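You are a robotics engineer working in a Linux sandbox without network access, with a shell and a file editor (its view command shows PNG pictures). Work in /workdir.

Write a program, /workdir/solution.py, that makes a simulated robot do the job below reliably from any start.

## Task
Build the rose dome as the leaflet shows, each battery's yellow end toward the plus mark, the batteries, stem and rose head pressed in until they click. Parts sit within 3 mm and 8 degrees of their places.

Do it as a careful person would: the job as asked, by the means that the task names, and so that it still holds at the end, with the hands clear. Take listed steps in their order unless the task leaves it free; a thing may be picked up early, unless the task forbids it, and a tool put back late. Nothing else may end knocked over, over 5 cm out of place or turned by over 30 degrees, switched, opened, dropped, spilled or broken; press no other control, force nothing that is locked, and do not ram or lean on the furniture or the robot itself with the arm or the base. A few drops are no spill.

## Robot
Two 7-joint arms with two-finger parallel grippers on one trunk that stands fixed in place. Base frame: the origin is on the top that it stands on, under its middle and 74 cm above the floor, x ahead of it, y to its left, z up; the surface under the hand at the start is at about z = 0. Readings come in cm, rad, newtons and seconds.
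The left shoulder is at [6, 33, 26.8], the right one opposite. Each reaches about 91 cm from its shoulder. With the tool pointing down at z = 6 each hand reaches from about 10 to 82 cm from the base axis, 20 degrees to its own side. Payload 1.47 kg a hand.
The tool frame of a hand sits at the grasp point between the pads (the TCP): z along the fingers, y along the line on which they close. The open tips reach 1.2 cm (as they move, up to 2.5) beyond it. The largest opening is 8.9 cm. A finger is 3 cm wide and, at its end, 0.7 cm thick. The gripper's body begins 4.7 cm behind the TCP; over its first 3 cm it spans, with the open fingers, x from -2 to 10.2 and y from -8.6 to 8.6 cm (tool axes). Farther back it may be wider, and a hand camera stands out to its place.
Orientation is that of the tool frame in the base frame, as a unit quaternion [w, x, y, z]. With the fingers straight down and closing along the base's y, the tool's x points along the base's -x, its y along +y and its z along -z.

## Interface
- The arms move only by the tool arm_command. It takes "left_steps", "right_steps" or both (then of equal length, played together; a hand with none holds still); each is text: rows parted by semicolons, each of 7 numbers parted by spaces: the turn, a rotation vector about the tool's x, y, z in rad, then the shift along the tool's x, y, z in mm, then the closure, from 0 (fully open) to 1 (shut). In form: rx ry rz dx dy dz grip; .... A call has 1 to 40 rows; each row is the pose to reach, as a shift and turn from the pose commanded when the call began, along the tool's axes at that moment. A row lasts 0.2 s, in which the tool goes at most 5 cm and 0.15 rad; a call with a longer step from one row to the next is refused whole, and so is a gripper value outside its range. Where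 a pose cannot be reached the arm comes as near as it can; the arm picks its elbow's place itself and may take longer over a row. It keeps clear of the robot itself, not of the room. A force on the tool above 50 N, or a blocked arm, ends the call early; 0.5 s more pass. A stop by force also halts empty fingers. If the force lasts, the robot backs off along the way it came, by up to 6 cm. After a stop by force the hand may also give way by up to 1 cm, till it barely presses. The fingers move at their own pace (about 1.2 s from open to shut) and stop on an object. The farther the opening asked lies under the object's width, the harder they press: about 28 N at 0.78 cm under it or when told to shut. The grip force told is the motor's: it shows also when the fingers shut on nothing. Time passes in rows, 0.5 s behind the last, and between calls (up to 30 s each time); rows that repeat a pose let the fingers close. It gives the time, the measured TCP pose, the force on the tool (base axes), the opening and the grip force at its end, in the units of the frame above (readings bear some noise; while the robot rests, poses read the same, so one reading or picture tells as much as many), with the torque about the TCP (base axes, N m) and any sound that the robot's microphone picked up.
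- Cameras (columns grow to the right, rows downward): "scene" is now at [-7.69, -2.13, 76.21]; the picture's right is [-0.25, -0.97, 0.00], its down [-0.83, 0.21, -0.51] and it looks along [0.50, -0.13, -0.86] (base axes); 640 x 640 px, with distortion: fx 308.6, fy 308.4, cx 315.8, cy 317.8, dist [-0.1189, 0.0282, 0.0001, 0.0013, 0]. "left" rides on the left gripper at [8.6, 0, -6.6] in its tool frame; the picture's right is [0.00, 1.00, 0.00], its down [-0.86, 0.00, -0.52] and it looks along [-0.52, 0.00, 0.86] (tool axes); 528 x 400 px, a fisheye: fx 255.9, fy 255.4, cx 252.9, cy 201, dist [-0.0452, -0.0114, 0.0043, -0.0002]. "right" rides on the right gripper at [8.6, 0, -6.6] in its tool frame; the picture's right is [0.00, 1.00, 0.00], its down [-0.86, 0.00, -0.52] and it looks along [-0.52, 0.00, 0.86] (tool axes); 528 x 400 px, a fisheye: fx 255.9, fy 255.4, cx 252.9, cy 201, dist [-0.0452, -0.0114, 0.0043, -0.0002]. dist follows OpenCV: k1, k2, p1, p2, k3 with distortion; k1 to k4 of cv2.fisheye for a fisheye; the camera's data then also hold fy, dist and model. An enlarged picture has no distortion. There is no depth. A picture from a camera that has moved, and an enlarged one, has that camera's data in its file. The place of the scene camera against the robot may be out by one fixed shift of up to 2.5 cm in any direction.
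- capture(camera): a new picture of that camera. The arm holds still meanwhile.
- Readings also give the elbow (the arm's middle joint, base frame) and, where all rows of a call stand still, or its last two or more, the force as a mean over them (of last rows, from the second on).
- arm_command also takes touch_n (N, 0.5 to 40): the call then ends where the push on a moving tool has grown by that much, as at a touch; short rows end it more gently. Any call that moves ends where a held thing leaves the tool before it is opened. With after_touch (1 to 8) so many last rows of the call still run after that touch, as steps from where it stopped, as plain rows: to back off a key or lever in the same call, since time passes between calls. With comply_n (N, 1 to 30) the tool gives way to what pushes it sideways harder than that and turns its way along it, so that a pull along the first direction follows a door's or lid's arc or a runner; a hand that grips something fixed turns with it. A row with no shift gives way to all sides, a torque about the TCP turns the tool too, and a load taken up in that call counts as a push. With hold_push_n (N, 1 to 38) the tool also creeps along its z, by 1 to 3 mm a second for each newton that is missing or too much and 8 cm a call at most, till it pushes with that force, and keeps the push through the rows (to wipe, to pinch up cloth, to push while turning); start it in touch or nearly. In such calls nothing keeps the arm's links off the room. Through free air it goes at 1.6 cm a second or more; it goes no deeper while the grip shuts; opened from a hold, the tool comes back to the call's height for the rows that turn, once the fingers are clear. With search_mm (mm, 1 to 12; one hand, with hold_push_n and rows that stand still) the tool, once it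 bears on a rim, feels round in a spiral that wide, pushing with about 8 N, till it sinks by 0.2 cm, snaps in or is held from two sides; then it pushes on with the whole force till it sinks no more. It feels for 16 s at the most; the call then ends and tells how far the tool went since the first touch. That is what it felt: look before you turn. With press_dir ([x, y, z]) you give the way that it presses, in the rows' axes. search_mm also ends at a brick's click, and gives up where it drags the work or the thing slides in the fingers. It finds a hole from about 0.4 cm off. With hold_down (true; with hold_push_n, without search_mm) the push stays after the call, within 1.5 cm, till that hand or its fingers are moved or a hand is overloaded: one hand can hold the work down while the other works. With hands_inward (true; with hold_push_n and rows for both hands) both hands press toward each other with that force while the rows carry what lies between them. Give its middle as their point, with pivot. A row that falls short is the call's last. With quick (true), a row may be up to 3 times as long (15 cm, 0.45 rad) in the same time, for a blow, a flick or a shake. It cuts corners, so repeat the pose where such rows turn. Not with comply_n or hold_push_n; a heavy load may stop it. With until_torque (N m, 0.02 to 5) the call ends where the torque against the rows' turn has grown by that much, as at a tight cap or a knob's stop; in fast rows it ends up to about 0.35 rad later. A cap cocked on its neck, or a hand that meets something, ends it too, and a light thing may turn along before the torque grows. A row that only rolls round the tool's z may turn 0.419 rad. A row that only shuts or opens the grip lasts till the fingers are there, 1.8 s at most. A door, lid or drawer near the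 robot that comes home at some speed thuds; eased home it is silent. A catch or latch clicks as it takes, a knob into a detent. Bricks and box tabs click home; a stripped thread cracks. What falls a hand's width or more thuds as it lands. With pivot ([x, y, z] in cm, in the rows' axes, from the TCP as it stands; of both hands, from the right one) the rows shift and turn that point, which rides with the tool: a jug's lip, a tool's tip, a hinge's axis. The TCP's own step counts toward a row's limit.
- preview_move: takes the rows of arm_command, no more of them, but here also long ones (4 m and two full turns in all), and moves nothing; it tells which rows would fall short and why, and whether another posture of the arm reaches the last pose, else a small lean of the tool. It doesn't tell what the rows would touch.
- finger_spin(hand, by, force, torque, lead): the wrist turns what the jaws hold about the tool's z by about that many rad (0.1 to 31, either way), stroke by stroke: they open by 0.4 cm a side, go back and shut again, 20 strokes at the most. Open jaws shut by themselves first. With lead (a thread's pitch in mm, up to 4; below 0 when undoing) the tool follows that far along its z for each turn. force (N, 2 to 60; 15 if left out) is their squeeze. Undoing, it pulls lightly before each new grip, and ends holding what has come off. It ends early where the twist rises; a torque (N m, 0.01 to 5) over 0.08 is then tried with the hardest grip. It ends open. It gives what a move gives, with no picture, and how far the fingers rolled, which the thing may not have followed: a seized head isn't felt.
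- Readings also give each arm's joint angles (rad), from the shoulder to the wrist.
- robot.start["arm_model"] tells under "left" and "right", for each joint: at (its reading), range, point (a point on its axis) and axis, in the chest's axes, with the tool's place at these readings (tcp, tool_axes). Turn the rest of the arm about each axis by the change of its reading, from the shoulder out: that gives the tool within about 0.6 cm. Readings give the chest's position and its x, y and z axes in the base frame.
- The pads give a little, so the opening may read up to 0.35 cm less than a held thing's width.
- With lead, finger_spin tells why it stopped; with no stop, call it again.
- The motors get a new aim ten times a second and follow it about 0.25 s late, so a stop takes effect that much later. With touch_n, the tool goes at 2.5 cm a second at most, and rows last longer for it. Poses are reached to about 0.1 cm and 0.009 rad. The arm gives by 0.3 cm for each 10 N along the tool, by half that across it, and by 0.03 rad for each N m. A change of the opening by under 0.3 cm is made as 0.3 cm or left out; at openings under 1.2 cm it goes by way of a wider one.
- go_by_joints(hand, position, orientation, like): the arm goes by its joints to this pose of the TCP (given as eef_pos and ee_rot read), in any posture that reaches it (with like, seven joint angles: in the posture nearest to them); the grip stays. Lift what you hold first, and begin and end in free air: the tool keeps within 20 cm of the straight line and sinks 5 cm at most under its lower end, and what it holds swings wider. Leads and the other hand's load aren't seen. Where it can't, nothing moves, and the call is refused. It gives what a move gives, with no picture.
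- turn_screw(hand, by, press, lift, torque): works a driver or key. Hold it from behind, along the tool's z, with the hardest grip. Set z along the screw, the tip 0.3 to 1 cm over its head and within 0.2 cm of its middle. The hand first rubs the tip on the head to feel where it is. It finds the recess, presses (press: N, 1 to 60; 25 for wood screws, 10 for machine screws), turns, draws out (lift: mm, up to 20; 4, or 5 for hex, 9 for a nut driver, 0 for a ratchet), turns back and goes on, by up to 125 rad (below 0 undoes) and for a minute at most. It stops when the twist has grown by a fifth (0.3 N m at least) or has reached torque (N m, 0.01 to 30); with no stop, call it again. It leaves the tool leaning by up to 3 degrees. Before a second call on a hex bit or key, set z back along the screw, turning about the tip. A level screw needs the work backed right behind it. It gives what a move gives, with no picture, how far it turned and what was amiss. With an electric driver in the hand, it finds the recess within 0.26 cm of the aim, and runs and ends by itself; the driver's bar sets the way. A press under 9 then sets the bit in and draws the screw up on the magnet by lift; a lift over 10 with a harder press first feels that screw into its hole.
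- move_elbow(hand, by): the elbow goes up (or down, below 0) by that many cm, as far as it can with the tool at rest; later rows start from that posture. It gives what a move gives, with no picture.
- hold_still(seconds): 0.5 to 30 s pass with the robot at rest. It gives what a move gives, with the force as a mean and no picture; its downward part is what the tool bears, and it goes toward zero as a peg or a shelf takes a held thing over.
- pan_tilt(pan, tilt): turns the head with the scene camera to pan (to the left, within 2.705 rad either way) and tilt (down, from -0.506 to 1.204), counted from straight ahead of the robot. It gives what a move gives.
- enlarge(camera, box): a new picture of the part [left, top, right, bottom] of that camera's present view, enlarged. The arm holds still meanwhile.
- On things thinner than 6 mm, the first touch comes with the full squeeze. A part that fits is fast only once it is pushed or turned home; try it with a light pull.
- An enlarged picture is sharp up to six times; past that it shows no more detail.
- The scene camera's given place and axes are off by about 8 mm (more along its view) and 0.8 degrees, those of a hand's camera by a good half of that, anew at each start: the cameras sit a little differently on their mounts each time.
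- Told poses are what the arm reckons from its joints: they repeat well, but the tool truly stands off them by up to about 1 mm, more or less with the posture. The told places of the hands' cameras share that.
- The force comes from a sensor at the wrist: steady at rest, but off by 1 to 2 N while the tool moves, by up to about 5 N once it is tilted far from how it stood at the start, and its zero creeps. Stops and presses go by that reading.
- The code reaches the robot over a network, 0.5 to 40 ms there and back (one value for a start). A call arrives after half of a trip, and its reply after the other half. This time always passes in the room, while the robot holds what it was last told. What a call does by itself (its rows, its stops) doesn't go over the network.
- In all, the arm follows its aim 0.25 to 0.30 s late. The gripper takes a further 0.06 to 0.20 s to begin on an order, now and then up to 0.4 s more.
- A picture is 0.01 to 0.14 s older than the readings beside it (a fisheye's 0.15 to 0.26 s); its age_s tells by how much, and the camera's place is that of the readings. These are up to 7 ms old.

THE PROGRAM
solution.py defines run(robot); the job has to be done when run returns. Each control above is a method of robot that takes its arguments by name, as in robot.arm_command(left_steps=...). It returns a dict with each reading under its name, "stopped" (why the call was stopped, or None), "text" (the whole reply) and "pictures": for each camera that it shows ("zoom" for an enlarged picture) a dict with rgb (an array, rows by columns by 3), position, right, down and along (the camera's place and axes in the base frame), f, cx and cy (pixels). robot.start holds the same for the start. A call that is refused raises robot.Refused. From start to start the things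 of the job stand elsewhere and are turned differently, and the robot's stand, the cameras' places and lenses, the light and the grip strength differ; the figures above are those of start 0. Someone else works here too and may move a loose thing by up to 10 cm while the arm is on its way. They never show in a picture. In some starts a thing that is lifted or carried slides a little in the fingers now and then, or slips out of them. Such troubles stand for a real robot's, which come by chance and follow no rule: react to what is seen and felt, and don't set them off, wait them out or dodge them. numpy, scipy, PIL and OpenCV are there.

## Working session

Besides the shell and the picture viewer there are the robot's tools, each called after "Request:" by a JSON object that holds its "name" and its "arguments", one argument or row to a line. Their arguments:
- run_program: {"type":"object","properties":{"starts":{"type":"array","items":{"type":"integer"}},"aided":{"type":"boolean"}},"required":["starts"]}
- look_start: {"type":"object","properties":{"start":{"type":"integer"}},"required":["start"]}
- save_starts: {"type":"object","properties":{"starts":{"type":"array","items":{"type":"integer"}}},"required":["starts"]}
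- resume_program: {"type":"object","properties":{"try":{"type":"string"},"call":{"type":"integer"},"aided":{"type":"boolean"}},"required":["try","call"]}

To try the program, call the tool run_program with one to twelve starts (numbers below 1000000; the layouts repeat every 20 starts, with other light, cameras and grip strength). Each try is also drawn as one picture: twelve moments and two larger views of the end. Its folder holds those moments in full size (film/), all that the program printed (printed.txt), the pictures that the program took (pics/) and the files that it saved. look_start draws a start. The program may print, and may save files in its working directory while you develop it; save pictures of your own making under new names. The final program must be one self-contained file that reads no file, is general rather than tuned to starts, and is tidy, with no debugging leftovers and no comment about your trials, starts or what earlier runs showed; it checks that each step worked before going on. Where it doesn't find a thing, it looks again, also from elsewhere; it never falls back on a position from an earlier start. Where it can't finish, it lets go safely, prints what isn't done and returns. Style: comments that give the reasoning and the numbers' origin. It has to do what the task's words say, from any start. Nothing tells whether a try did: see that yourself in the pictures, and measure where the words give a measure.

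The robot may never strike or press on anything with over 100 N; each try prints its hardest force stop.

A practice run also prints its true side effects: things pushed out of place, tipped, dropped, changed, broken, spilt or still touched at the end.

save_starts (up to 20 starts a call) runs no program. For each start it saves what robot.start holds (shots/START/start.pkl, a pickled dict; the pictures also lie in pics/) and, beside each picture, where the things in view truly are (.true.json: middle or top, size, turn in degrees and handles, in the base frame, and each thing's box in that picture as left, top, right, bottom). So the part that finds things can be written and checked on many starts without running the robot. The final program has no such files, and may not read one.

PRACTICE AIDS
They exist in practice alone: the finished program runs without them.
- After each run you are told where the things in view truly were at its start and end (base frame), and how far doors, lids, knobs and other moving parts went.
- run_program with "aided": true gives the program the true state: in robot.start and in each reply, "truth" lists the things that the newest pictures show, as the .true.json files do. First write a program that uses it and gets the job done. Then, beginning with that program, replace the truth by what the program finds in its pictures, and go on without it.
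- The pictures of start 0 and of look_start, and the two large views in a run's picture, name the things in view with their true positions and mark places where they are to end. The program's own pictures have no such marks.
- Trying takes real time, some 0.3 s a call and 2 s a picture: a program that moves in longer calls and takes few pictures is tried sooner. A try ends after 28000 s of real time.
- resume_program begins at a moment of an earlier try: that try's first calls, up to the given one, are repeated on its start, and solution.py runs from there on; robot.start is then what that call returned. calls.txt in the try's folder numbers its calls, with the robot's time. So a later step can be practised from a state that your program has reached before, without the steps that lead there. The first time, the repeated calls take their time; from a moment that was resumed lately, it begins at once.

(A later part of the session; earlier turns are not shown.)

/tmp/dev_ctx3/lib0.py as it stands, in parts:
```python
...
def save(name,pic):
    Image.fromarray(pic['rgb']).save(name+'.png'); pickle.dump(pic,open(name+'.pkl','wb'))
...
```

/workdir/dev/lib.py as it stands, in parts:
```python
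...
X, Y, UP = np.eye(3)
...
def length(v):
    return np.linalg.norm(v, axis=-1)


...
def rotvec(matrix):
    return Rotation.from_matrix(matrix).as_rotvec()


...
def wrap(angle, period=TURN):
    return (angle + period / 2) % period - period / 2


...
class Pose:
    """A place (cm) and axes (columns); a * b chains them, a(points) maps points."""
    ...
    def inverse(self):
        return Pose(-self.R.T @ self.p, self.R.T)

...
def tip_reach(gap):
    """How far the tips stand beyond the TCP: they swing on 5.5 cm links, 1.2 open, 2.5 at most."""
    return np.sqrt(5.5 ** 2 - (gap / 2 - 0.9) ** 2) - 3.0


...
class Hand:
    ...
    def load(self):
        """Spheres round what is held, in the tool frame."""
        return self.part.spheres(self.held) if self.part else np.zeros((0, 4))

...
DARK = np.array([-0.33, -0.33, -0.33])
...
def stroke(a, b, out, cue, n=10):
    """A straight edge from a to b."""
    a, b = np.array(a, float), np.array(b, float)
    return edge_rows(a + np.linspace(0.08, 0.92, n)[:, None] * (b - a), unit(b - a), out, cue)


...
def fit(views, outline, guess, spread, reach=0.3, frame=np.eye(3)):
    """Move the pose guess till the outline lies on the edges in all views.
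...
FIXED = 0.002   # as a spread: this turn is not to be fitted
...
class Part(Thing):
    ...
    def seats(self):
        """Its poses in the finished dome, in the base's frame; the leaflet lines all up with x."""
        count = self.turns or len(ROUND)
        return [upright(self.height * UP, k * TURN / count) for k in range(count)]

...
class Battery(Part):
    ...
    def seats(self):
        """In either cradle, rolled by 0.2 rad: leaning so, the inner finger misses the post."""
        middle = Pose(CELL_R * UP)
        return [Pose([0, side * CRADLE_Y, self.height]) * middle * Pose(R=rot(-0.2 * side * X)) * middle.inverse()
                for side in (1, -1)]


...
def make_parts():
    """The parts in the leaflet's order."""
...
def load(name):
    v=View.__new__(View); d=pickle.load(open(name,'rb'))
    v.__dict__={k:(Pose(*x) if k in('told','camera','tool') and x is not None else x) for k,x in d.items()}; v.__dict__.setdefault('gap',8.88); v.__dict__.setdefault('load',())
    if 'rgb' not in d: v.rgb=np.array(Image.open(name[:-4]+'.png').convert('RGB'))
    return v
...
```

Request:
{"name": "run_program", "arguments": {
  "starts": [3,5,7,8]
}}

```text
start 3: the program ran to its end; ended at 624 s after 467 calls; force stops 0; side effects: none; picture: runs/031_start3/film.png
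truly, at the start (base frame, cm): marble dome base middle [42.8, 1.6, 3.2], turned 41.0 degrees; moss cover middle [11.3, -12.4, 2.0], turned 71.0 degrees; light ring middle [64.5, 31.7, 0.6], turned 3.0 degrees; large leaf pair middle [9.4, 13.4, 0.9], turned 48.0 degrees; small leaf trio middle [33.8, 56.5, 0.9], turned 41.0 degrees; sepal star middle [45.1, 18.6, 0.6], turned -162.0 degrees; clear dome middle [45.4, -23.5, 10.4], turned 5.0 degrees; satin bow middle [30.3, -19.8, 1.4], turned 59.0 degrees; battery middle [22.0, -8.4, 0.7], turned 127.0 degrees; battery middle [28.2, -7.0, 0.7], turned 64.0 degrees; rose stem middle [47.8, 44.0, 5.1], turned -90.0 degrees; silk rose head middle [31.9, 17.7, 2.2], turned 167.0 degrees; battery rest middle [26.5, 21.2, 0.6], turned -95.0 degrees; leaflet middle [68.2, -4.4, 13.3], turned -90.0 degrees; peg board middle [43.8, 35.5, 1.4], turned -90.0 degrees
truly, at the end (base frame, cm): marble dome base middle [41.3, 0.2, 3.2], turned 40.0 degrees; moss cover middle [41.3, 0.2, 4.4], turned 63.0 degrees; light ring middle [41.2, 0.1, 5.8], turned -141.0 degrees; large leaf pair middle [9.4, 13.4, 0.9], turned 48.0 degrees; small leaf trio middle [33.8, 56.5, 0.9], turned 41.0 degrees; sepal star middle [45.1, 18.6, 0.6], turned -162.0 degrees; clear dome middle [45.4, -23.5, 10.4], turned 5.0 degrees; satin bow middle [30.3, -19.8, 1.4], turned 59.0 degrees; battery middle [43.1, -2.1, 3.5], turned 40.0 degrees; battery middle [39.4, 2.4, 3.4], turned 39.0 degrees; rose stem middle [41.3, 0.2, 8.7], turned 174.0 degrees; silk rose head middle [31.9, 17.7, 2.2], turned 167.0 degrees; battery rest middle [26.5, 21.2, 0.6], turned -95.0 degrees
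stem: the left hand was stopped on its way: the pose is out of reach
stem: the stem is gone from where it was
stem: the stem is gone from where it was
stem: from close by it is not where it was seen
stem: from close by it is not where it was seen
Stopped: the stem would not go in. Not built in: stem, leaf pair, leaf trio, sepal star, rose head, dome, bow.

start 5: the program ran to its end; ended at 586 s after 460 calls; force stops 0; side effects: none; picture: runs/031_start5/film.png
truly, at the start (base frame, cm): marble dome base middle [38.6, -12.0, 3.2], turned -7.0 degrees; moss cover middle [20.1, -19.7, 2.0], turned -148.0 degrees; light ring middle [22.4, -0.5, 0.6], turned -76.0 degrees; large leaf pair middle [30.7, 30.4, 0.9], turned 85.0 degrees; small leaf trio middle [44.0, 38.1, 1.9], turned -176.0 degrees; sepal star middle [8.4, 14.2, 0.6], turned 98.0 degrees; clear dome middle [44.5, -35.6, 10.4], turned 102.0 degrees; satin bow middle [28.9, -34.9, 1.4], turned -120.0 degrees; battery middle [40.7, 4.4, 0.7], turned 104.0 degrees; battery middle [11.7, -0.9, 0.7], turned 143.0 degrees; rose stem middle [48.3, 42.4, 5.1], turned -87.0 degrees; silk rose head middle [21.6, 15.7, 3.2], turned -121.0 degrees; leaflet middle [60.7, -2.0, 13.3], turned -90.0 degrees; battery rest middle [22.1, 15.6, 0.6], turned -86.0 degrees; peg board middle [44.7, 33.7, 1.4], turned -87.0 degrees
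truly, at the end (base frame, cm): marble dome base middle [38.3, -11.8, 3.2], turned -8.0 degrees; moss cover middle [38.3, -11.8, 4.4], turned -179.0 degrees; light ring middle [38.2, -11.8, 5.8], turned -126.0 degrees; large leaf pair middle [30.7, 30.4, 0.9], turned 85.0 degrees; small leaf trio middle [44.0, 38.1, 1.9], turned -176.0 degrees; sepal star middle [8.4, 14.2, 0.6], turned 98.0 degrees; clear dome middle [44.5, -35.6, 10.4], turned 102.0 degrees; satin bow middle [28.9, -34.9, 1.4], turned -120.0 degrees; battery middle [38.7, -8.9, 3.4], turned -8.0 degrees; battery middle [37.9, -14.7, 3.4], turned -8.0 degrees; rose stem middle [38.3, -11.8, 8.7], turned 127.0 degrees; silk rose head middle [21.6, 15.7, 3.2], turned -121.0 degrees; battery rest middle [22.1, 15.6, 0.6], turned -86.0 degrees; peg board middle [44.7, 33.7, 1.4], turned -87.0 degrees
battery: the left hand was stopped on its way: the pose is out of reach
battery: the fingers closed to 0.0 cm, which is not its width
stem: the left hand was stopped on its way: the pose is out of reach
stem: the stem is gone from where it was
stem: from close by it is not where it was seen
stem: from close by it is not where it was seen
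stem: from close by it is not where it was seen
Stopped: the stem would not go in. Not built in: stem, leaf pair, leaf trio, sepal star, rose head, dome, bow.

start 7: the program ran to its end; ended at 471 s after 371 calls; force stops 0; side effects: none; picture: runs/031_start7/film.png
truly, at the start (base frame, cm): marble dome base middle [35.3, -5.9, 3.2], turned -105.0 degrees; moss cover middle [24.0, -24.3, 2.0], turned 170.0 degrees; light ring middle [49.3, -14.1, 0.6], turned -114.0 degrees; large leaf pair middle [37.8, 35.4, 1.9], turned 38.0 degrees; small leaf trio middle [19.1, 0.2, 1.7], turned 66.0 degrees; sepal star middle [32.6, 11.4, 0.6], turned 79.0 degrees; clear dome middle [46.1, -28.0, 10.4], turned -1.0 degrees; satin bow middle [29.9, -40.0, 1.4], turned -153.0 degrees; battery middle [35.4, -21.6, 0.7], turned -40.0 degrees; battery middle [61.9, 25.4, 0.7], turned 120.0 degrees; rose stem middle [47.8, 34.0, 5.1], turned -90.0 degrees; silk rose head middle [23.4, 20.9, 2.0], turned -109.0 degrees; peg board middle [43.8, 25.5, 1.4], turned -90.0 degrees; leaflet middle [66.3, -3.3, 13.3], turned -87.0 degrees; battery rest middle [16.1, -0.3, 0.6], turned -87.0 degrees
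truly, at the end (base frame, cm): marble dome base middle [35.0, -5.9, 3.2], turned -104.0 degrees; moss cover middle [35.0, -5.8, 4.4], turned -157.0 degrees; light ring middle [35.0, -5.8, 5.8], turned -160.0 degrees; large leaf pair middle [37.7, 35.4, 1.9], turned 38.0 degrees; small leaf trio middle [19.1, 0.2, 1.7], turned 66.0 degrees; sepal star middle [32.6, 11.4, 0.6], turned 79.0 degrees; clear dome middle [46.1, -28.0, 10.4], turned -1.0 degrees; satin bow middle [29.9, -40.0, 1.4], turned -153.0 degrees; battery middle [37.8, -6.6, 3.4], turned -104.0 degrees; battery middle [32.1, -5.2, 3.5], turned -105.0 degrees; rose stem middle [35.0, -5.9, 8.7], turned 179.0 degrees; silk rose head middle [23.4, 20.9, 2.0], turned -109.0 degrees; battery rest middle [16.1, -0.3, 0.6], turned -87.0 degrees
stem: the left hand was stopped on its way: the pose is out of reach
stem: the stem is gone from where it was
stem: from close by it is not where it was seen
stem: from close by it is not where it was seen
stem: from close by it is not where it was seen
Stopped: the stem would not go in. Not built in: stem, leaf pair, leaf trio, sepal star, rose head, dome, bow.

start 8: the program ran to its end; ended at 539 s after 398 calls; force stops 0; side effects: none; picture: runs/031_start8/film.png
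truly, at the start (base frame, cm): marble dome base middle [37.1, 5.6, 3.2], turned 0.0 degrees; moss cover middle [15.7, -17.6, 2.0], turned 173.0 degrees; light ring middle [31.1, 31.8, 0.6], turned -12.0 degrees; large leaf pair middle [28.6, 39.5, 0.9], turned -180.0 degrees; small leaf trio middle [50.3, 33.0, 1.9], turned 12.0 degrees; sepal star middle [28.0, 19.5, 0.6], turned -150.0 degrees; clear dome middle [47.0, -32.9, 10.4], turned 84.0 degrees; satin bow middle [30.9, -27.7, 1.4], turned -34.0 degrees; battery middle [22.7, -2.4, 0.7], turned 111.0 degrees; battery middle [26.7, 25.3, 0.7], turned -167.0 degrees; rose stem middle [50.0, 43.4, 5.1], turned -95.0 degrees; silk rose head middle [8.7, 12.0, 2.0], turned 88.0 degrees; peg board middle [45.2, 35.4, 1.4], turned -95.0 degrees; leaflet middle [58.4, 0.0, 13.3], turned -90.0 degrees; battery rest middle [16.8, 9.5, 0.6], turned -60.0 degrees
truly, at the end (base frame, cm): marble dome base middle [37.0, 5.5, 3.2], turned 0.0 degrees; moss cover middle [37.0, 5.5, 4.4], turned -139.0 degrees; light ring middle [36.8, 5.5, 5.8], turned -90.0 degrees; large leaf pair middle [28.6, 39.5, 0.9], turned -180.0 degrees; small leaf trio middle [50.3, 33.0, 1.9], turned 12.0 degrees; sepal star middle [28.0, 19.5, 0.6], turned -150.0 degrees; clear dome middle [47.0, -32.9, 10.4], turned 84.0 degrees; satin bow middle [30.9, -27.7, 1.4], turned -34.0 degrees; battery middle [37.0, 2.6, 3.6], turned 0.0 degrees; battery middle [37.0, 8.4, 3.4], turned 0.0 degrees; rose stem middle [37.0, 5.5, 8.7], turned -140.0 degrees; silk rose head middle [8.7, 12.0, 2.0], turned 88.0 degrees; peg board middle [45.2, 35.3, 1.4], turned -95.0 degrees; leaflet middle [58.4, 0.0, 13.3], turned -90.0 degrees
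stem: it sits 1.4 cm and 0 degrees off its place
stem: the stem is gone from where it was
stem: from close by it is not where it was seen
stem: from close by it is not where it was seen
stem: from close by it is not where it was seen
Stopped: the stem would not go in. Not built in: stem, leaf pair, leaf trio, sepal star, rose head, dome, bow.
```

```bash
cd /workdir && for s in 3 7 8; do echo "#### $s"; sed -n '/===== stem/,$p' runs/031_start$s/log.txt | cut -c1-260 | grep -v "^plan\|cpu" | head -32; done; echo "#### 5"; sed -n '/===== battery/,/===== moss/p' runs/031_start5/log.txt | cut -c1-420 | grep -v "cpu" | head -70
```

```text
#### 3
===== stem 324.1
glance stem left [47.95 44.17  1.2 ] missing []
gauge [47.72 44.05  1.18] moved [-0.23 -0.12 -0.02] yaw 0.0 tilt 0.0 score 0.96
closed 0.57 26.4 off [ 0.04 -0.01 -0.03] F [-0.1  0.1  0.4]
glance base left [42.59  1.72  0.  ] missing []
base [42.59  1.66 -0.03] moved [-0.01 -0.06 -0.03] yaw 40.9 score 0.60 top [-0.01  0.02  0.01] 0.79
backdrop [-2.5  0.   0. ]
held [-0.3   0.06  0.05] [ 0.11  0.25 -0.  ] score 0.96 gap 0.57
lowered [ 0.01 -0.01  1.52] F [-0.5  0.6  0.6] M [0.02, 0.01, -0.01] 0.57
STOP [42.24  2.12  9.44] [42.38  1.97 10.9 ] [ 0.65  0.21  0.06  2.2  -0.02  0.73 -0.13] [-1.46] stopped in row 3 (left hand): it sank and bears again, or is held from two sides; the commanded pose is now the measured one
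SEARCH [-0.13  0.14  0.06]  stopped in row 3 (left hand): it sank and bears again, or is held from two sides; the commanded pose is now the measured one
lowered [-0.13  0.14  0.06] F [-0.4  0.2  0.9] M [0.0, -0.03, -0.01] 0.57
  press [42.23  2.13  9.43] [0.2 0.1 3.1] 0.57
  press [42.23  2.12  9.42] [-1.8  1.6  8.9] 0.57
  press [42.23  2.13  9.42] [-0.8  1.3 11. ] 0.57
  press [42.23  2.14  9.41] [-2.2  1.3 14.7] 0.57
  press [42.22  2.15  9.41] [-2.1  1.6 19.2] 0.57
  press [42.2   2.15  9.4 ] [-1.8  2.5 22.8] 0.57
HEARD snap
  press [42.18  2.15  9.31] [-2.1  2.1 24.2] 0.57
SHORT [39.43 -0.91 14.01] [38.76 -0.8  12.94] [ 0.68  0.12  0.12  2.18 -0.02  0.83 -0.04] [1.33] [ 5.   3.9 14.8] clock: 380.6
left_eef_pos: [39.43, -0.91, 14.01]
left_ee_rot: [0.005, 0.911, -0.412, 0.01]
left_wrist_force: [5.0, 3.9, 14.8]
left_moment: [-0.21, 0.08, 0.04]
left_finger_gap: 2.81
left_finger_force: 3.3
left_joint angles: [0.675, 0.117, 0.119, 2.176, -0.017, 0.827, -0.045]
left_elbow: [12.29, 27.12
TROUBLE stem the left hand was stopped on its way: the pose is out of reach
SHORT [38.74 -0.85 20.1 ] [39.36 -0.82 21.21] [ 0.67  0.03  0.13  2.08 -0.01  1.02 -0.04] [5.68] [-0.2  0.3 -0.1] clock: 384.5
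left_eef_pos: [38.74, -0.85, 20.1]
#### 7
===== stem 339.9
glance stem left [47.95 34.14  1.2 ] missing []
gauge [47.79 33.98  1.17] moved [-0.16 -0.16 -0.03] yaw 0.0 tilt 0.0 score 0.97
closed 0.61 26.5 off [ 0.03 -0.02 -0.02] F [ 0.  -0.1  1. ]
glance base left [35.18 -5.86  0.  ] missing []
base [35.18 -5.82 -0.05] moved [ 0.    0.03 -0.05] yaw -104.2 score 0.58 top [0.02 0.   0.01] 0.88
backdrop [-1.77  1.77  0.  ]
held [-0.05  0.07  0.  ] [-0.09 -2.38 -0.  ] score 0.96 gap 0.61
lowered [-0.02  0.01  0.18] F [ 0.2 -0.3  0.9] M [0.06, -0.05, 0.0] 0.61
  press [35.1  -5.    9.44] [-0.5  1.3  4.3] 0.61
  press [35.09 -4.99  9.42] [-1.   1.6  8.9] 0.61
  press [35.09 -4.97  9.42] [-0.5  1.2 11.7] 0.61
  press [35.08 -4.96  9.4 ] [-0.4  1.  14. ] 0.61
  press [35.09 -4.95  9.39] [-2.3  3.4 20.1] 0.61
HEARD snap
  press [35.09 -4.97  9.29] [-1.3  1.9 20.5] 0.61
SHORT [31.08 -5.66 13.51] [30.64 -5.64 12.94] [ 0.84  0.06  0.15  2.27  0.01  0.76 -0.43] [1.13] [5.9 1.8 7.9] clock: 389.9
left_eef_pos: [31.08, -5.66, 13.51]
left_ee_rot: [0.015, 0.761, -0.649, 0.022]
left_wrist_force: [5.9, 1.8, 7.9]
left_moment: [-0.09, 0.07, 0.06]
left_finger_gap: 2.64
left_finger_force: 0.0
left_joint angles: [0.838, 0.063, 0.152, 2.269, 0.012, 0.759, -0.431]
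left_elbow: [10.09, 27.29,
TROUBLE stem the left hand was stopped on its way: the pose is out of reach
SHORT [30.6  -5.49 20.15] [31.01 -5.39 20.7 ] [ 0.83 -0.04  0.16  2.18  0.03  0.96 -0.44] [5.78] [-0.2  0.1 -0.2] clock: 393.9
left_eef_pos: [30.6, -5.49, 20.15]
left_ee_rot: [0.014, 0.759, -0.651, 0.018]
left_wrist_force: [-0.2, 0.1, -0.2]
left_moment: [-0.01, -0.04, -0.01]
left_finger_gap: 3.8
#### 8
===== stem 371.8
glance stem left [50.08 43.47  1.2 ] missing []
gauge [50.01 43.35  1.14] moved [-0.07 -0.12 -0.06] yaw 0.0 tilt 0.0 score 0.91
closed 0.59 27.1 off [ 0.   -0.    0.02] F [-0.1  0.2  0.4]
glance base left [36.87  5.48  0.  ] missing []
base [36.88  5.42 -0.23] moved [ 0.01 -0.06 -0.23] yaw -0.3 score 0.63 top [ 0.03 -0.02  0.01] 0.70
backdrop [-2.31 -0.96  0.  ]
held [-0.05  0.05  0.  ] [-0.1  -2.36 -0.  ] score 0.86 gap 0.59
lowered [ 0.05 -0.02  0.27] F [-0.4  0.3  1.2] M [0.03, -0.1, 0.01] 0.59
  press [36.18  5.78  9.41] [ 0.5 -0.5  3.6] 0.59
  press [36.18  5.76  9.39] [0.2 0.3 8.8] 0.59
  press [36.17  5.76  9.38] [ 0.4  0.2 12.2] 0.59
  press [36.17  5.77  9.37] [-1.1  0.1 15.5] 0.59
HEARD snap
  press [36.16  5.79  9.28] [-0.7  1.7 19.8] 0.59
inspect [ 0.09 -0.    1.36] turn 0.0 score 0.40
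TROUBLE stem it sits 1.4 cm and 0 degrees off its place
===== stem 437.5
glance stem left [36.99  5.4   5.94] missing ['base', 'stem']
TROUBLE stem the stem is gone from where it was
FIND stem
===== stem 492.5
MOVED stem [51.64 33.79  1.2 ] [49.44 31.79  1.2 ]
glance stem left [49.44 31.79  1.2 ] missing []
gauge [50.16 32.07  1.19] moved [ 0.73  0.27 -0.01] yaw -0.0 tilt 0.0 score 0.11
TROUBLE stem from close by it is not where it was seen
===== stem 508.8
glance stem left [49.24 31.39  1.2 ] missing []
gauge [50.22 32.19  1.05] moved [ 0.98  0.79 -0.15] yaw 0.0 tilt 0.0 score 0.10
TROUBLE stem from close by it is not where it was seen
===== stem 524.0
glance stem left [49.44 31.79  1.2 ] missing []
#### 5
===== battery 108.4
plan battery 12 [(3.1, 'l', 0.22, 0.7), (3.3, 'l', -0.0, 0.7), (3.9, 'r', -0.0, 0.7)]
glance battery left [11.76 -0.93  0.  ] missing []
plan battery 12 [(3.0, 'l', 0.22, 0.7), (3.2, 'l', -0.0, 0.7), (3.8, 'r', -0.0, 0.7)]
gauge [11.56 -0.94 -0.08] moved [-0.2  -0.01 -0.08] yaw 143.4 tilt 0.0 score 0.75
closed 1.44 28.0 off [0.03 0.01 0.01] F [ 0.1 -0.2 -0.1]
glance base left [ 38.55 -12.     0.  ] missing []
base [ 38.56 -12.     0.01] moved [0.01 0.   0.01] yaw -7.0 score 0.75 top [-0. -0.  0.] 0.75
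SHORT [ 28.38 -23.07  10.46] [ 27.49 -23.4   10.46] [ 1.2   0.64  0.11  1.52 -0.4   1.1  -1.85] [4.24] [ 0.2 -0.5 -0.3] clock: 144.8
left_eef_pos: [28.38, -23.07, 10.46]
left_ee_rot: [0.12, 0.104, 0.983, 0.088]
left_wrist_force: [0.2, -0.5, -0.3]
left_moment: [0.06, 0.03, 0.03]
left_finger_gap: 1.44
left_finger_force: 27.9
left_joint angles: [1.204, 0.637, 0.11, 1.517, -0.4, 1.103, -1.855]
left_elbow: [13.22, 12.59, 
TROUBLE battery the left hand was stopped on its way: the pose is out of reach
refused left [ 28.42 -22.99  11.46] [11.85 -1.12  8.89] [ 1.25  0.62  0.05  1.51 -0.35  1.11 -1.89] [ 1.3  -0.04  0.03  2.51  0.19  0.86  0.55]
lowered [0.05 0.13 0.24] F [0.3 0.3 0.9] M [-0.01, 0.03, 0.01] 1.44
===== battery 160.6
plan battery 12 [(3.0, 'l', -0.0, 0.85), (3.7, 'r', -0.0, 0.85), (4.2, 'l', 0.42, 0.84)]
glance battery left [11.86 -0.81  0.  ] missing []
plan battery 12 [(3.0, 'l', -0.0, 0.7), (3.7, 'r', -0.0, 0.7), (4.3, 'l', 0.42, 0.69)]
gauge [11.64 -0.72 -0.15] moved [-0.22  0.09 -0.15] yaw 142.9 tilt 0.0 score 0.78
closed 0.0 21.0 off [-0.01  0.01 -0.03] F [-0.1 -0.2 -0.1]
TROUBLE battery the fingers closed to 0.0 cm, which is not its width
===== battery 181.4
plan battery 12 [(4.6, 'l', 0.42, 0.54), (5.4, 'l', 0.22, 0.55), (5.7, 'l', -0.0, 0.55)]
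MOVED battery [11.64 -0.72 -0.15] [19.14 -6.72  0.  ]
glance battery left [19.14 -6.72  0.  ] missing []
plan battery 26 [(1.9, 'l', -0.0, 0.7), (2.9, 'l', -0.22, 0.7), (3.0, 'r', -0.0, 0.7)]
gauge [19.1  -6.74 -0.06] moved [-0.04 -0.02 -0.06] yaw 142.7 tilt 0.0 score 0.66
closed 1.44 27.9 off [-0.    0.03 -0.01] F [0.1 0.1 0.4]
glance base left [ 38.56 -12.     0.  ] missing []
base [ 38.55 -12.     0.01] moved [-0.01 -0.01  0.01] yaw -7.0 score 0.87 top [0. 0. 0.] 0.87
backdrop [-7.07  7.07  0.  ]
held [-0.36  0.07  0.05] [ 0.05 -0.02  0.28] score 0.83 gap 1.44
lowered [ 0.02 -0.02  0.69] F [ 0.1 -0.1  1.4] M [0.0, 0.03, 0.02] 1.44
  press [ 38.53 -15.3    6.13] [-0.5 -0.2  3.4] 1.44
  press [ 38.52 -15.28   6.1 ] [-0.1 -0.6  5.1] 1.44
  press [ 38.51 -15.28   6.09] [-2.3  2.5 11.1] 1.44
  press [ 38.49 -15.29   6.09] [-1.3  1.2 13.5] 1.44
  press [ 38.49 -15.28   6.08] [-0.8  1.  15.9] 1.44
  press [ 38.46 -15.28   6.08] [-2.2  2.6 20.1] 1.44
  press [ 38.42 -15.27   6.07] [-2.9  3.4 23.4] 1.44
  press [ 38.41 -15.26   6.07] [-3.3  3.2 26.4] 1.44
  press [ 38.4  -15.25   6.06] [-2.4  2.4 28.3] 1.44
  press [ 38.39 -15.24   6.04] [-3.   3.4 32.4] 1.44
  press [ 38.39 -15.23   6.04] [-3.7  3.8 35.2] 1.44
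  press [ 38.38 -15.22   6.03] [-2.6  2.8 37.3] 1.44
  press [ 38.35 -15.21   6.01] [-1.9  2.  39.5] 1.44
  press [ 38.35 -15.21   6.01] [-2.8  3.2 41.7] 1.44
base [ 38.46 -11.93  -0.02] moved [-0.1   0.07 -0.04] yaw -7.3 score 0.83 top [ 0.  0. -0.] 0.83
backdrop [-7.07  7.07  0.  ]
held [0.07 0.03 0.01] [ 0.02  0.36 -0.35] score 0.82 gap 1.44
lowered [-0.01 -0.03  0.49] F [ 0.2 -1.2 -0.9] M [-0.03, 0.04, 0.04] 1.44
  press [ 38.35 -15.21   5.92] [-0.2 -2.1  1.7] 1.44
  press [ 38.35 -15.19   5.91] [ 0.2 -2.3  6.2] 1.44
  press [ 38.34 -15.16   5.79] [-0.3 -1.6  6.4] 1.44
HEARD snap
  press [ 38.34 -15.13   5.47] [ 1.8 -3.7  4.6] 1.44
inspect [0.05 0.1  0.04] turn 0.8 score 0.52
===== battery 266.1
plan battery 24 [(1.5, 'l', -0.0, 0.7), (1.8, 'r', -0.0, 0.7), (1.9, 'r', -0.0, 0.7)]
glance battery left [40.66  4.38  0.  ] missing []
plan battery 24 [(1.5, 'l', -0.0, 0.7), (1.8, 'r', -0.0, 0.7), (1.9, 'r', -0.0, 0.7)]
gauge [40.7   4.35 -0.03] moved [ 0.04 -0.03 -0.03] yaw 104.2 tilt 0.0 score 0.63
closed 1.44 27.9 off [-0.03  0.02  0.02] F [0.  0.1 0.5]
glance base left [ 38.46 -11.93   0.  ] missing []
```

```bash
cd /workdir && for r in 031_start3 031_start5 031_start7 031_start8; do echo "## $r"; grep "^mount" runs/$r/log.txt | cut -c1-200; grep "^=====\|^held\|^gauge\|^glance base\|^lowered\|^base\|^inspect" runs/$r/log.txt | awk '/^=====/{printf "\n%s %s: ",$2,$3} /^glance base/{printf "%s ",$3} /^gauge/{match($0,/\[[^]]*\]/); printf "pick%s ",substr($0,RSTART,RLENGTH)} /^held/{match($0,/\[[^]]*\]/); printf "held%s ",substr($0,RSTART,RLENGTH)} /^base/{match($0,/\[[^]]*\]/); printf "base%s ",substr($0,RSTART,RLENGTH)} /^lowered/{match($0,/\[[^]]*\]/); printf "low%s ",substr($0,RSTART,RLENGTH)} /^inspect/{match($0,/\[[^]]*\]/); printf "insp%s ",substr($0,RSTART,RLENGTH)}'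 | tr -s ' ' | head -8; echo; done
```

```text
## 031_start3
mount right [-0.55 -0.01 -0.18] [0. 0. 0.] [42.81  1.71 -0.  ] 40.5 [0.01 0.01 0.01 0.01 0.01 0.01]
mount left [ 0.05 -0.02  0.3 ] [0. 0. 0.] [42.71  1.67 -0.01] 40.3 [0.02 0.03 0.02 0.01 0.01 0.01]
right left 
battery 103.4: pick[21.9 -8.37 -0.04] left base[42.75 1.68 -0. ] held[0.03 0.09 0.01] low[-0.07 -0.04 1.11] low[0.08 0.14 0.42] insp[0.02 0.11 0.02] 
battery 164.8: pick[28.14 -6.92 -0.05] left base[42.7 1.71 0.09] held[-0.12 0.11 0. ] low[0.07 0.04 0.44] insp[-0.05 -0.02 -0.13] 
moss cover: pick[ 11.19 -12.35 -0.01] left base[42.6 1.64 0.07] held[0.03 0.02 0.02] low[0.02 0.01 1.42] low[0.02 0.04 0.04] insp[-0.02 0.01 -0.1 ] 
light ring: pick[64.45 31.69 -0.08] left base[42.58 1.7 -0.02] held[-0.08 0.06 -0.01] low[ 0.08 -0.08 -0.05] insp[ 0.04 -0.08 0.01] 
stem 324.1: pick[47.72 44.05 1.18] left base[42.59 1.66 -0.03] held[-0.3 0.06 0.05] low[ 0.01 -0.01 1.52] low[-0.13 0.14 0.06] 
stem 385.9: 
stem 540.9: 

## 031_start5
mount right [ 0.13 -0.57  0.13] [-0. -0.  0.] [ 38.56 -12.03  -0.01] -7.1 [0.01 0.01 0.01 0.01 0.02 0.01]
mount left [-0.11 -0.33  0.46] [ 0.01 -0.   -0.  ] [ 38.55 -12.     0.01] -7.0 [0.01 0.01 0.03 0.02 0.02 0.01]
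right left 
battery 108.4: pick[11.56 -0.94 -0.08] left base[ 38.56 -12. 0.01] low[0.05 0.13 0.24] 
battery 160.6: pick[11.64 -0.72 -0.15] 
battery 181.4: pick[19.1 -6.74 -0.06] left base[ 38.55 -12. 0.01] held[-0.36 0.07 0.05] low[ 0.02 -0.02 0.69] base[ 38.46 -11.93 -0.02] held[0.07 0.03 0.01] low[-0.01 -0.03 0.49] insp[0.05 0.1 0.04] 
battery 266.1: pick[40.7 4.35 -0.03] left base[ 38.46 -11.86 -0. ] held[-0.05 0. 0.01] low[-0.01 -0.04 0.51] insp[0.03 0.07 0.02] 
moss cover: pick[ 19.96 -19.73 -0.11] left base[ 38.48 -11.87 -0.03] held[-0. 0.01 0.02] low[-0.02 0.03 1.42] low[-0.04 0.04 -0.08] insp[ 0.03 -0.03 -0.01] 
light ring: pick[22.34 -0.51 -0.06] left base[ 38.54 -11.86 -0.06] held[ 0.05 -0. 0. ] low[ 0.03 -0.04 -0.03] insp[ 0.03 -0.05 0.03] 
stem 425.7: pick[48.25 42.33 1.17] left base[ 38.55 -11.82 -0.13] held[ 0. -0. 0.] low[-0.07 -0.06 0.5 ] low[-0.05 -0.06 0.39] 

## 031_start7
mount right [0.07 0.19 0.7 ] [-0.    0.    0.01] [35.29 -5.85 -0.01] -105.1 [0.02 0.02 0.02 0.03 0.01 0.01]
mount left [-0.14 -0.29 -0.23] [-0.01  0.01  0.  ] [35.26 -5.96 -0.  ] -105.1 [0.01 0.01 0.   0.01 0.02 0.01]
right left 
battery 104.5: pick[ 35.44 -21.68 -0.07] left base[35.29 -5.93 0.04] held[-0.04 0.03 0. ] low[0.01 0.01 0.51] insp[-0.07 0.08 -0.01] 
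battery 170.8: pick[61.95 25.28 -0.07] left base[35.19 -5.84 0.02] held[0.14 0.13 0.01] low[-0.06 0.01 0.63] insp[-0.03 -0.01 0.04] 
moss cover: pick[ 23.9 -24.28 -0.06] left base[35.2 -5.86 0.03] held[-0.07 0.06 0.02] low[-0.07 0.02 -0.09] insp[ 0. -0.03 -0.05] 
light ring: pick[ 49.32 -14.14 0.01] left base[35.19 -5.9 -0.04] held[0.01 0.02 0.01] low[-0.08 -0.02 -0.04] insp[-0.1 0.02 0.04] 
stem 339.9: pick[47.79 33.98 1.17] left base[35.18 -5.82 -0.05] held[-0.05 0.07 0. ] low[-0.02 0.01 0.18] 
stem 395.2: 
stem 424.5: pick[18.66 -0.62 1.03] 

## 031_start8
mount right [-0.04 -0.27 -0.05] [-0.   -0.    0.01] [36.94  5.5  -0.02] 0.1 [0.02 0.02 0.   0.02 0.02 0.01]
mount left [-0.24  0.39 -0.79] [-0. -0.  0.] [37.1   5.48 -0.01] 0.0 [0.02 0.03 0.02 0.02 0.02 0.01]
right left 
battery 105.8: pick[22.62 -2.39 -0.15] left base[37.09 5.45 -0.02] held[-0.13 -0.13 -0. ] low[0.09 0. 0.52] insp[-0.08 0.03 0.17] 
battery 162.2: pick[26.56 25.28 -0.06] right base[36.88 5.55 0.01] held[-0.24 -0.02 0. ] low[-0.09 0.03 0.45] insp[-0.02 -0.04 -0.05] 
moss cover: pick[ 15.72 -17.68 -0.09] left base[37.03 5.46 -0.03] held[ 0.02 -0.01 0.01] low[ 0.03 0.01 -0.1 ] insp[-0.01 -0.02 -0.04] 
light ring: pick[30.95 31.78 -0.06] right base[36.86 5.45 -0.03] held[-0.13 -0.05 0. ] low[0. 0.05 1.01] low[-0.24 -0.03 -0.33] insp[-0.22 -0.05 -0.02] 
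stem 371.8: pick[50.01 43.35 1.14] left base[36.88 5.42 -0.23] held[-0.05 0.05 0. ] low[ 0.05 -0.02 0.27] insp[ 0.09 -0. 1.36] 
stem 437.5: 
stem 492.5: pick[50.16 32.07 1.19] 
```

```bash
cd /workdir && export OMP_NUM_THREADS=1 && cat > /tmp/t9.py <<'E'
import sys; sys.path.insert(0,'/workdir/dev')
from lib import *
import glob
np.set_printoptions(precision=3)
def tips(gap):
    t=tip_reach(gap)
    def o(eye):
        rows=[]
        for s in (1,-1):
            rows+=[stroke((1.2,s*(gap/2+.3),t),(1.2,s*(gap/2+.7),t),UP,DARK,8), stroke((1.2,s*(gap/2+.7),t),(1.2,s*(gap/2+.7),t-1.5),s*Y,DARK,8)]
        return np.vstack(rows)
    return o
for d in sorted(glob.glob('/workdir/runs/03[01]_start*')):
    for f in sorted(glob.glob(d+'/v*held*0.pkl'))[:7]:
        v=load(f); t=v.tool; v.tool=None
        q,s=fit([v],tips(v.gap),t,[.3,.3,.001,FIXED,FIXED,FIXED],0.25,frame=t.R)
        mount=v.told.inverse()*v.camera
        C=Pose([8.606,0.003,-6.528],(t.inverse()*v.told).R)
        # finger offset in the told camera's frame, free of the tool's reading
        off=(t.inverse()*q).p+(C.p-(t.inverse()*v.told).p)
        print(d[-10:],f.split('/')[-1][:-5].ljust(20),'%.2f'%v.gap,(t.inverse()*q).p,off,'%.2f'%s,mount.p)
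E
python3 /tmp/t9.py
```

```text
030_start3 v005_held_battery    1.43 [0.029 0.034 0.   ] [ 0.077 -0.019 -0.002] 0.75 [ 0.04  -0.065  0.273]
030_start3 v008_held_battery    1.43 [0.182 0.024 0.   ] [ 0.119 -0.002 -0.014] 0.68 [ 0.04  -0.065  0.273]
030_start3 v012_held_battery    1.43 [0.009 0.023 0.   ] [0.059 0.004 0.008] 0.75 [ 0.04  -0.065  0.273]
030_start3 v015_held_battery    1.43 [0.123 0.109 0.   ] [0.08  0.012 0.039] 0.72 [ 0.04  -0.065  0.273]
030_start3 v019_held_cover      2.35 [ 0.096  0.067 -0.   ] [ 0.113  0.02  -0.002] 0.71 [ 0.04  -0.065  0.273]
030_start3 v022_held_cover      2.35 [ 0.094  0.018 -0.   ] [0.092 0.023 0.002] 0.55 [ 0.04  -0.065  0.273]
030_start3 v026_held_ring       4.24 [ 0.027  0.036 -0.   ] [0.062 0.054 0.027] 0.75 [ 0.04  -0.065  0.273]
031_start3 v007_held_battery    1.43 [0.126 0.028 0.   ] [ 0.095 -0.002  0.002] 0.75 [ 0.05  -0.018  0.297]
031_start3 v013_held_battery    1.43 [0.099 0.075 0.   ] [0.064 0.004 0.042] 0.75 [ 0.05  -0.018  0.297]
031_start3 v019_held_cover      2.35 [ 0.053  0.002 -0.   ] [ 0.065  0.018 -0.009] 0.60 [ 0.05  -0.018  0.297]
031_start3 v025_held_ring       4.24 [ 0.096  0.037 -0.   ] [ 0.09  -0.009 -0.022] 0.75 [ 0.05  -0.018  0.297]
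031_start3 v031_held_stem       0.57 [0.004 0.02  0.   ] [ 0.048 -0.005 -0.001] 0.75 [ 0.05  -0.018  0.297]
031_start5 v013_held_battery    1.44 [0.115 0.008 0.   ] [ 0.141 -0.019  0.031] 0.75 [-0.112 -0.327  0.458]
031_start5 v015_held_battery    1.44 [0.185 0.022 0.   ] [ 0.16  -0.027  0.024] 0.74 [-0.112 -0.327  0.458]
031_start5 v021_held_battery    1.44 [ 0.169 -0.018  0.   ] [ 0.173 -0.018 -0.006] 0.72 [-0.112 -0.327  0.458]
031_start5 v027_held_cover      2.45 [0.127 0.041 0.   ] [0.126 0.019 0.025] 0.43 [-0.112 -0.327  0.458]
031_start5 v033_held_ring       4.25 [0.26  0.032 0.   ] [ 0.202  0.007 -0.011] 1.00 [-0.112 -0.327  0.458]
031_start5 v039_held_stem       0.58 [0.206 0.013 0.   ] [ 0.159 -0.028  0.013] 0.72 [-0.112 -0.327  0.458]
031_start7 v007_held_battery    1.45 [ 0.203 -0.026  0.   ] [ 0.204 -0.033 -0.015] 0.72 [-0.137 -0.29  -0.234]
031_start7 v013_held_battery    1.45 [0.218 0.016 0.   ] [ 0.146 -0.038  0.046] 0.75 [-0.137 -0.29  -0.234]
031_start7 v019_held_cover      2.44 [0.166 0.045 0.   ] [ 0.148  0.004 -0.01 ] 0.58 [-0.137 -0.29  -0.234]
031_start7 v025_held_ring       4.55 [ 0.173  0.042 -0.   ] [ 0.201 -0.001 -0.001] 1.00 [-0.137 -0.29  -0.234]
031_start7 v031_held_stem       0.61 [ 0.236 -0.015  0.   ] [ 0.177 -0.055 -0.011] 0.69 [-0.137 -0.29  -0.234]
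031_start8 v007_held_battery    1.44 [ 0.232 -0.031  0.   ] [ 0.218  0.068 -0.003] 0.72 [-0.236  0.395 -0.785]
031_start8 v013_held_battery    1.44 [-0.005  0.004  0.   ] [0.05  0.026 0.056] 0.75 [-0.04  -0.272 -0.055]
031_start8 v019_held_cover      2.48 [ 0.28  -0.074  0.   ] [ 0.215 -0.024  0.009] 0.77 [-0.236  0.395 -0.785]
031_start8 v025_held_ring       4.55 [ 0.074 -0.011 -0.   ] [ 0.094  0.047 -0.012] 0.75 [-0.04  -0.272 -0.055]
031_start8 v031_held_stem       0.59 [ 0.283 -0.007  0.   ] [ 0.248 -0.034 -0.017] 0.71 [-0.236  0.395 -0.785]
```

```bash
cd /workdir && export OMP_NUM_THREADS=1 && python3 - <<'E'
from PIL import Image
import numpy as np,glob
fs=sorted(glob.glob('runs/029_start3/s*inspect_[spt]*.jpg'))+glob.glob('runs/031_start8/s*inspect_stem.jpg')
print(fs)
ims=[np.array(Image.open(f).resize((704,352))) for f in fs]
ims+= [ims[0]*0]*(len(ims)%2)
Image.fromarray(np.vstack([np.hstack(ims[i:i+2]) for i in range(0,len(ims),2)])).save('/tmp/a.png')
E
```

```text
['runs/029_start3/s037_inspect_stem.jpg', 'runs/029_start3/s044_inspect_pair.jpg', 'runs/029_start3/s051_inspect_trio.jpg', 'runs/029_start3/s058_inspect_star.jpg', 'runs/031_start8/s032_inspect_stem.jpg']
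```

View /tmp/a.png

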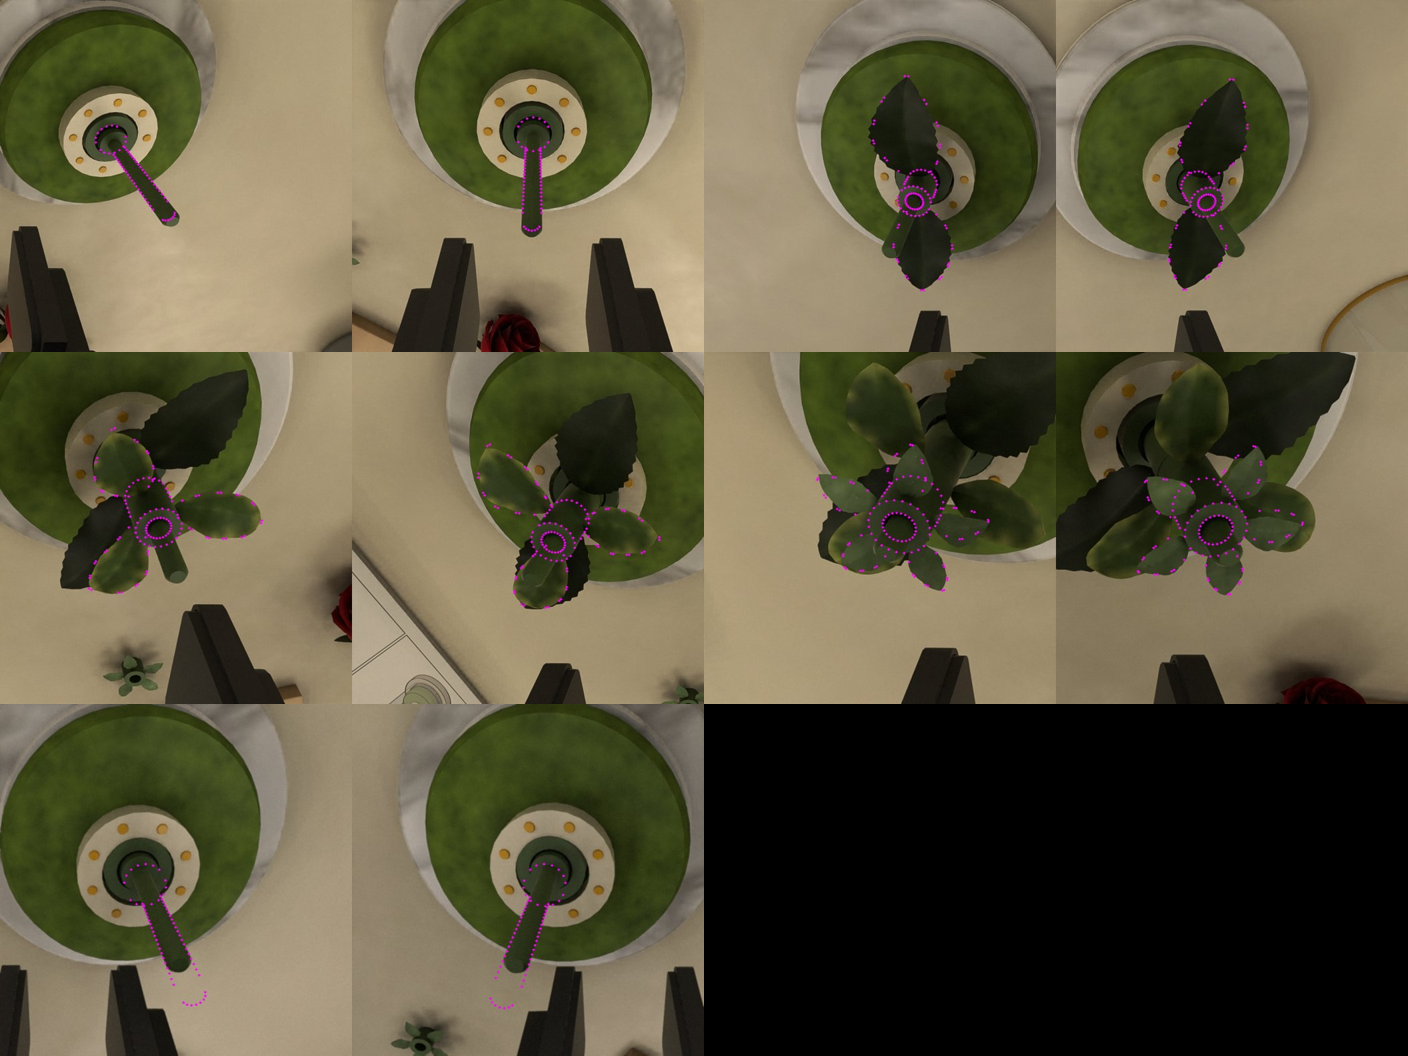

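```bash
cd /workdir && export OMP_NUM_THREADS=1 && cat > /tmp/t10.py <<'E'
import sys; sys.path.insert(0,'/workdir/dev')
from lib import *
import glob
parts={p.name.split()[-1]:p for p in make_parts()}
def anyc(o): return lambda eye: o(eye)*([1]*9+[0]*3)
for d in ['/workdir/runs/029_start3','/workdir/runs/031_start8']:
    prev=None
    for f in sorted(glob.glob(d+'/v*0.pkl')):
        b=f.split('/')[-1]
        if b.endswith('_base0.pkl') and 'glance' not in b: prev=[load(f),load(f[:-5]+'1.pkl')]; base=Pose(*pickle.load(open(glob.glob(d+'/m'+b[1:4]+'*')[0],'rb'))[1])
        if '_inspect_' not in b: continue
        vs=[load(f),load(f[:-5]+'1.pkl')]; name=b[:-5].split('_')[-1]; part=parts[name]
        p=Pose(*pickle.load(open(glob.glob(d+'/m'+b[1:4]+'*')[0],'rb'))[0])
        due=min((base*s for s in part.seats()),key=lambda s:length(s.p-p.p)+length(rotvec(s.R@p.R.T)))
        out=[]
        for o in (part.outline,anyc(part.outline)):
            for views in (vs,prev):
                q,s=fit(views,o,due,[.15,.15,.2,FIXED,FIXED,.08 if part.turns else FIXED])
                out.append('%.2f %s %4.1f'%(s,q.p-due.p,np.degrees(wrap(q.yaw-due.yaw))))
        print(name.ljust(8),' | '.join(out))
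E
python3 /tmp/t10.py
```

```text
battery  0.59 [-0.01  0.06 -0.02] -0.1 | 0.12 [-0.03  0.07 -0.01]  0.4 | 0.79 [-0.01  0.01  0.04]  0.3 | 0.41 [ 0.02  0.08 -0.15]  0.2
battery  0.66 [-0.01  0.05 -0.08]  0.6 | 0.10 [ 0.09 -0.07 -0.04]  0.1 | 0.72 [-0.02  0.06 -0.07]  0.4 | 0.33 [ 0.09  0.04 -0.03]  0.0
cover    0.70 [ 0.02  0.   -0.05]  0.0 | 0.14 [ 0.01 -0.   -0.04]  0.0 | 0.70 [ 0.02  0.01 -0.06]  0.0 | 0.22 [-0.03 -0.04  0.13] -0.0
ring     1.00 [ 0.09 -0.04 -0.01]  0.2 | 0.02 [ 0.02 -0.01 -0.02] -0.9 | 1.00 [ 0.09 -0.04 -0.01]  0.2 | 0.19 [ 0.02 -0.01 -0.07]  1.2
stem     0.68 [ 0.   -0.02  0.01]  0.0 | 0.18 [ 0.05 -0.04 -0.16]  0.0 | 0.89 [ 0.   -0.02  0.03]  0.0 | 0.15 [0.   0.04 0.04]  0.0
pair     0.38 [ 0.01 -0.04  0.17] -0.6 | 0.16 [ 0.13 -0.06 -0.08] -0.3 | 0.62 [ 0.03 -0.03  0.2 ]  0.5 | 0.25 [0.   0.   0.12] -0.3
trio     0.41 [ 0.02 -0.07  0.17] -0.2 | 0.14 [ 0.04 -0.07 -0.01]  0.3 | 0.65 [ 0.02 -0.07  0.17] -0.4 | 0.27 [0.05 0.01 0.02]  0.9
star     0.37 [ 0.01 -0.07  0.07]  0.1 | 0.11 [-0.07  0.02 -0.01] -0.0 | 0.60 [ 0.   -0.07  0.07] -1.4 | 0.27 [ 0.02 -0.07  0.16] -1.8
battery  0.64 [-0.02  0.08  0.08] -0.3 | 0.13 [0.08 0.05 0.02] -0.3 | 0.79 [-0.06  0.03  0.13]  0.0 | 0.35 [ 0.07  0.03 -0.14]  0.2
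battery  0.59 [-0.02 -0.04 -0.05] -0.6 | 0.17 [-0.03 -0.09  0.08] -0.4 | 0.82 [-0.05 -0.08 -0.09] -0.4 | 0.33 [-0.12 -0.02 -0.03]  0.4
cover    0.65 [-0.01 -0.02 -0.04]  0.0 | 0.11 [-0.02  0.01 -0.02]  0.0 | 0.66 [-0.01 -0.02 -0.04]  0.0 | 0.19 [-0.04 -0.05 -0.04] -0.0
ring     0.96 [-0.22 -0.05 -0.02] -0.2 | 0.02 [-0.04  0.03 -0.02]  0.1 | 0.96 [-0.22 -0.05 -0.02] -0.2 | 0.15 [ 0.02 -0.01 -0.02] -0.2
stem     0.41 [ 0.09 -0.    0.08]  0.0 | 0.20 [ 0.04 -0.   -0.09] -0.0 | 0.70 [ 0.09 -0.    0.09]  0.0 | 0.21 [ 0.01 -0.02 -0.1 ]  0.0
```

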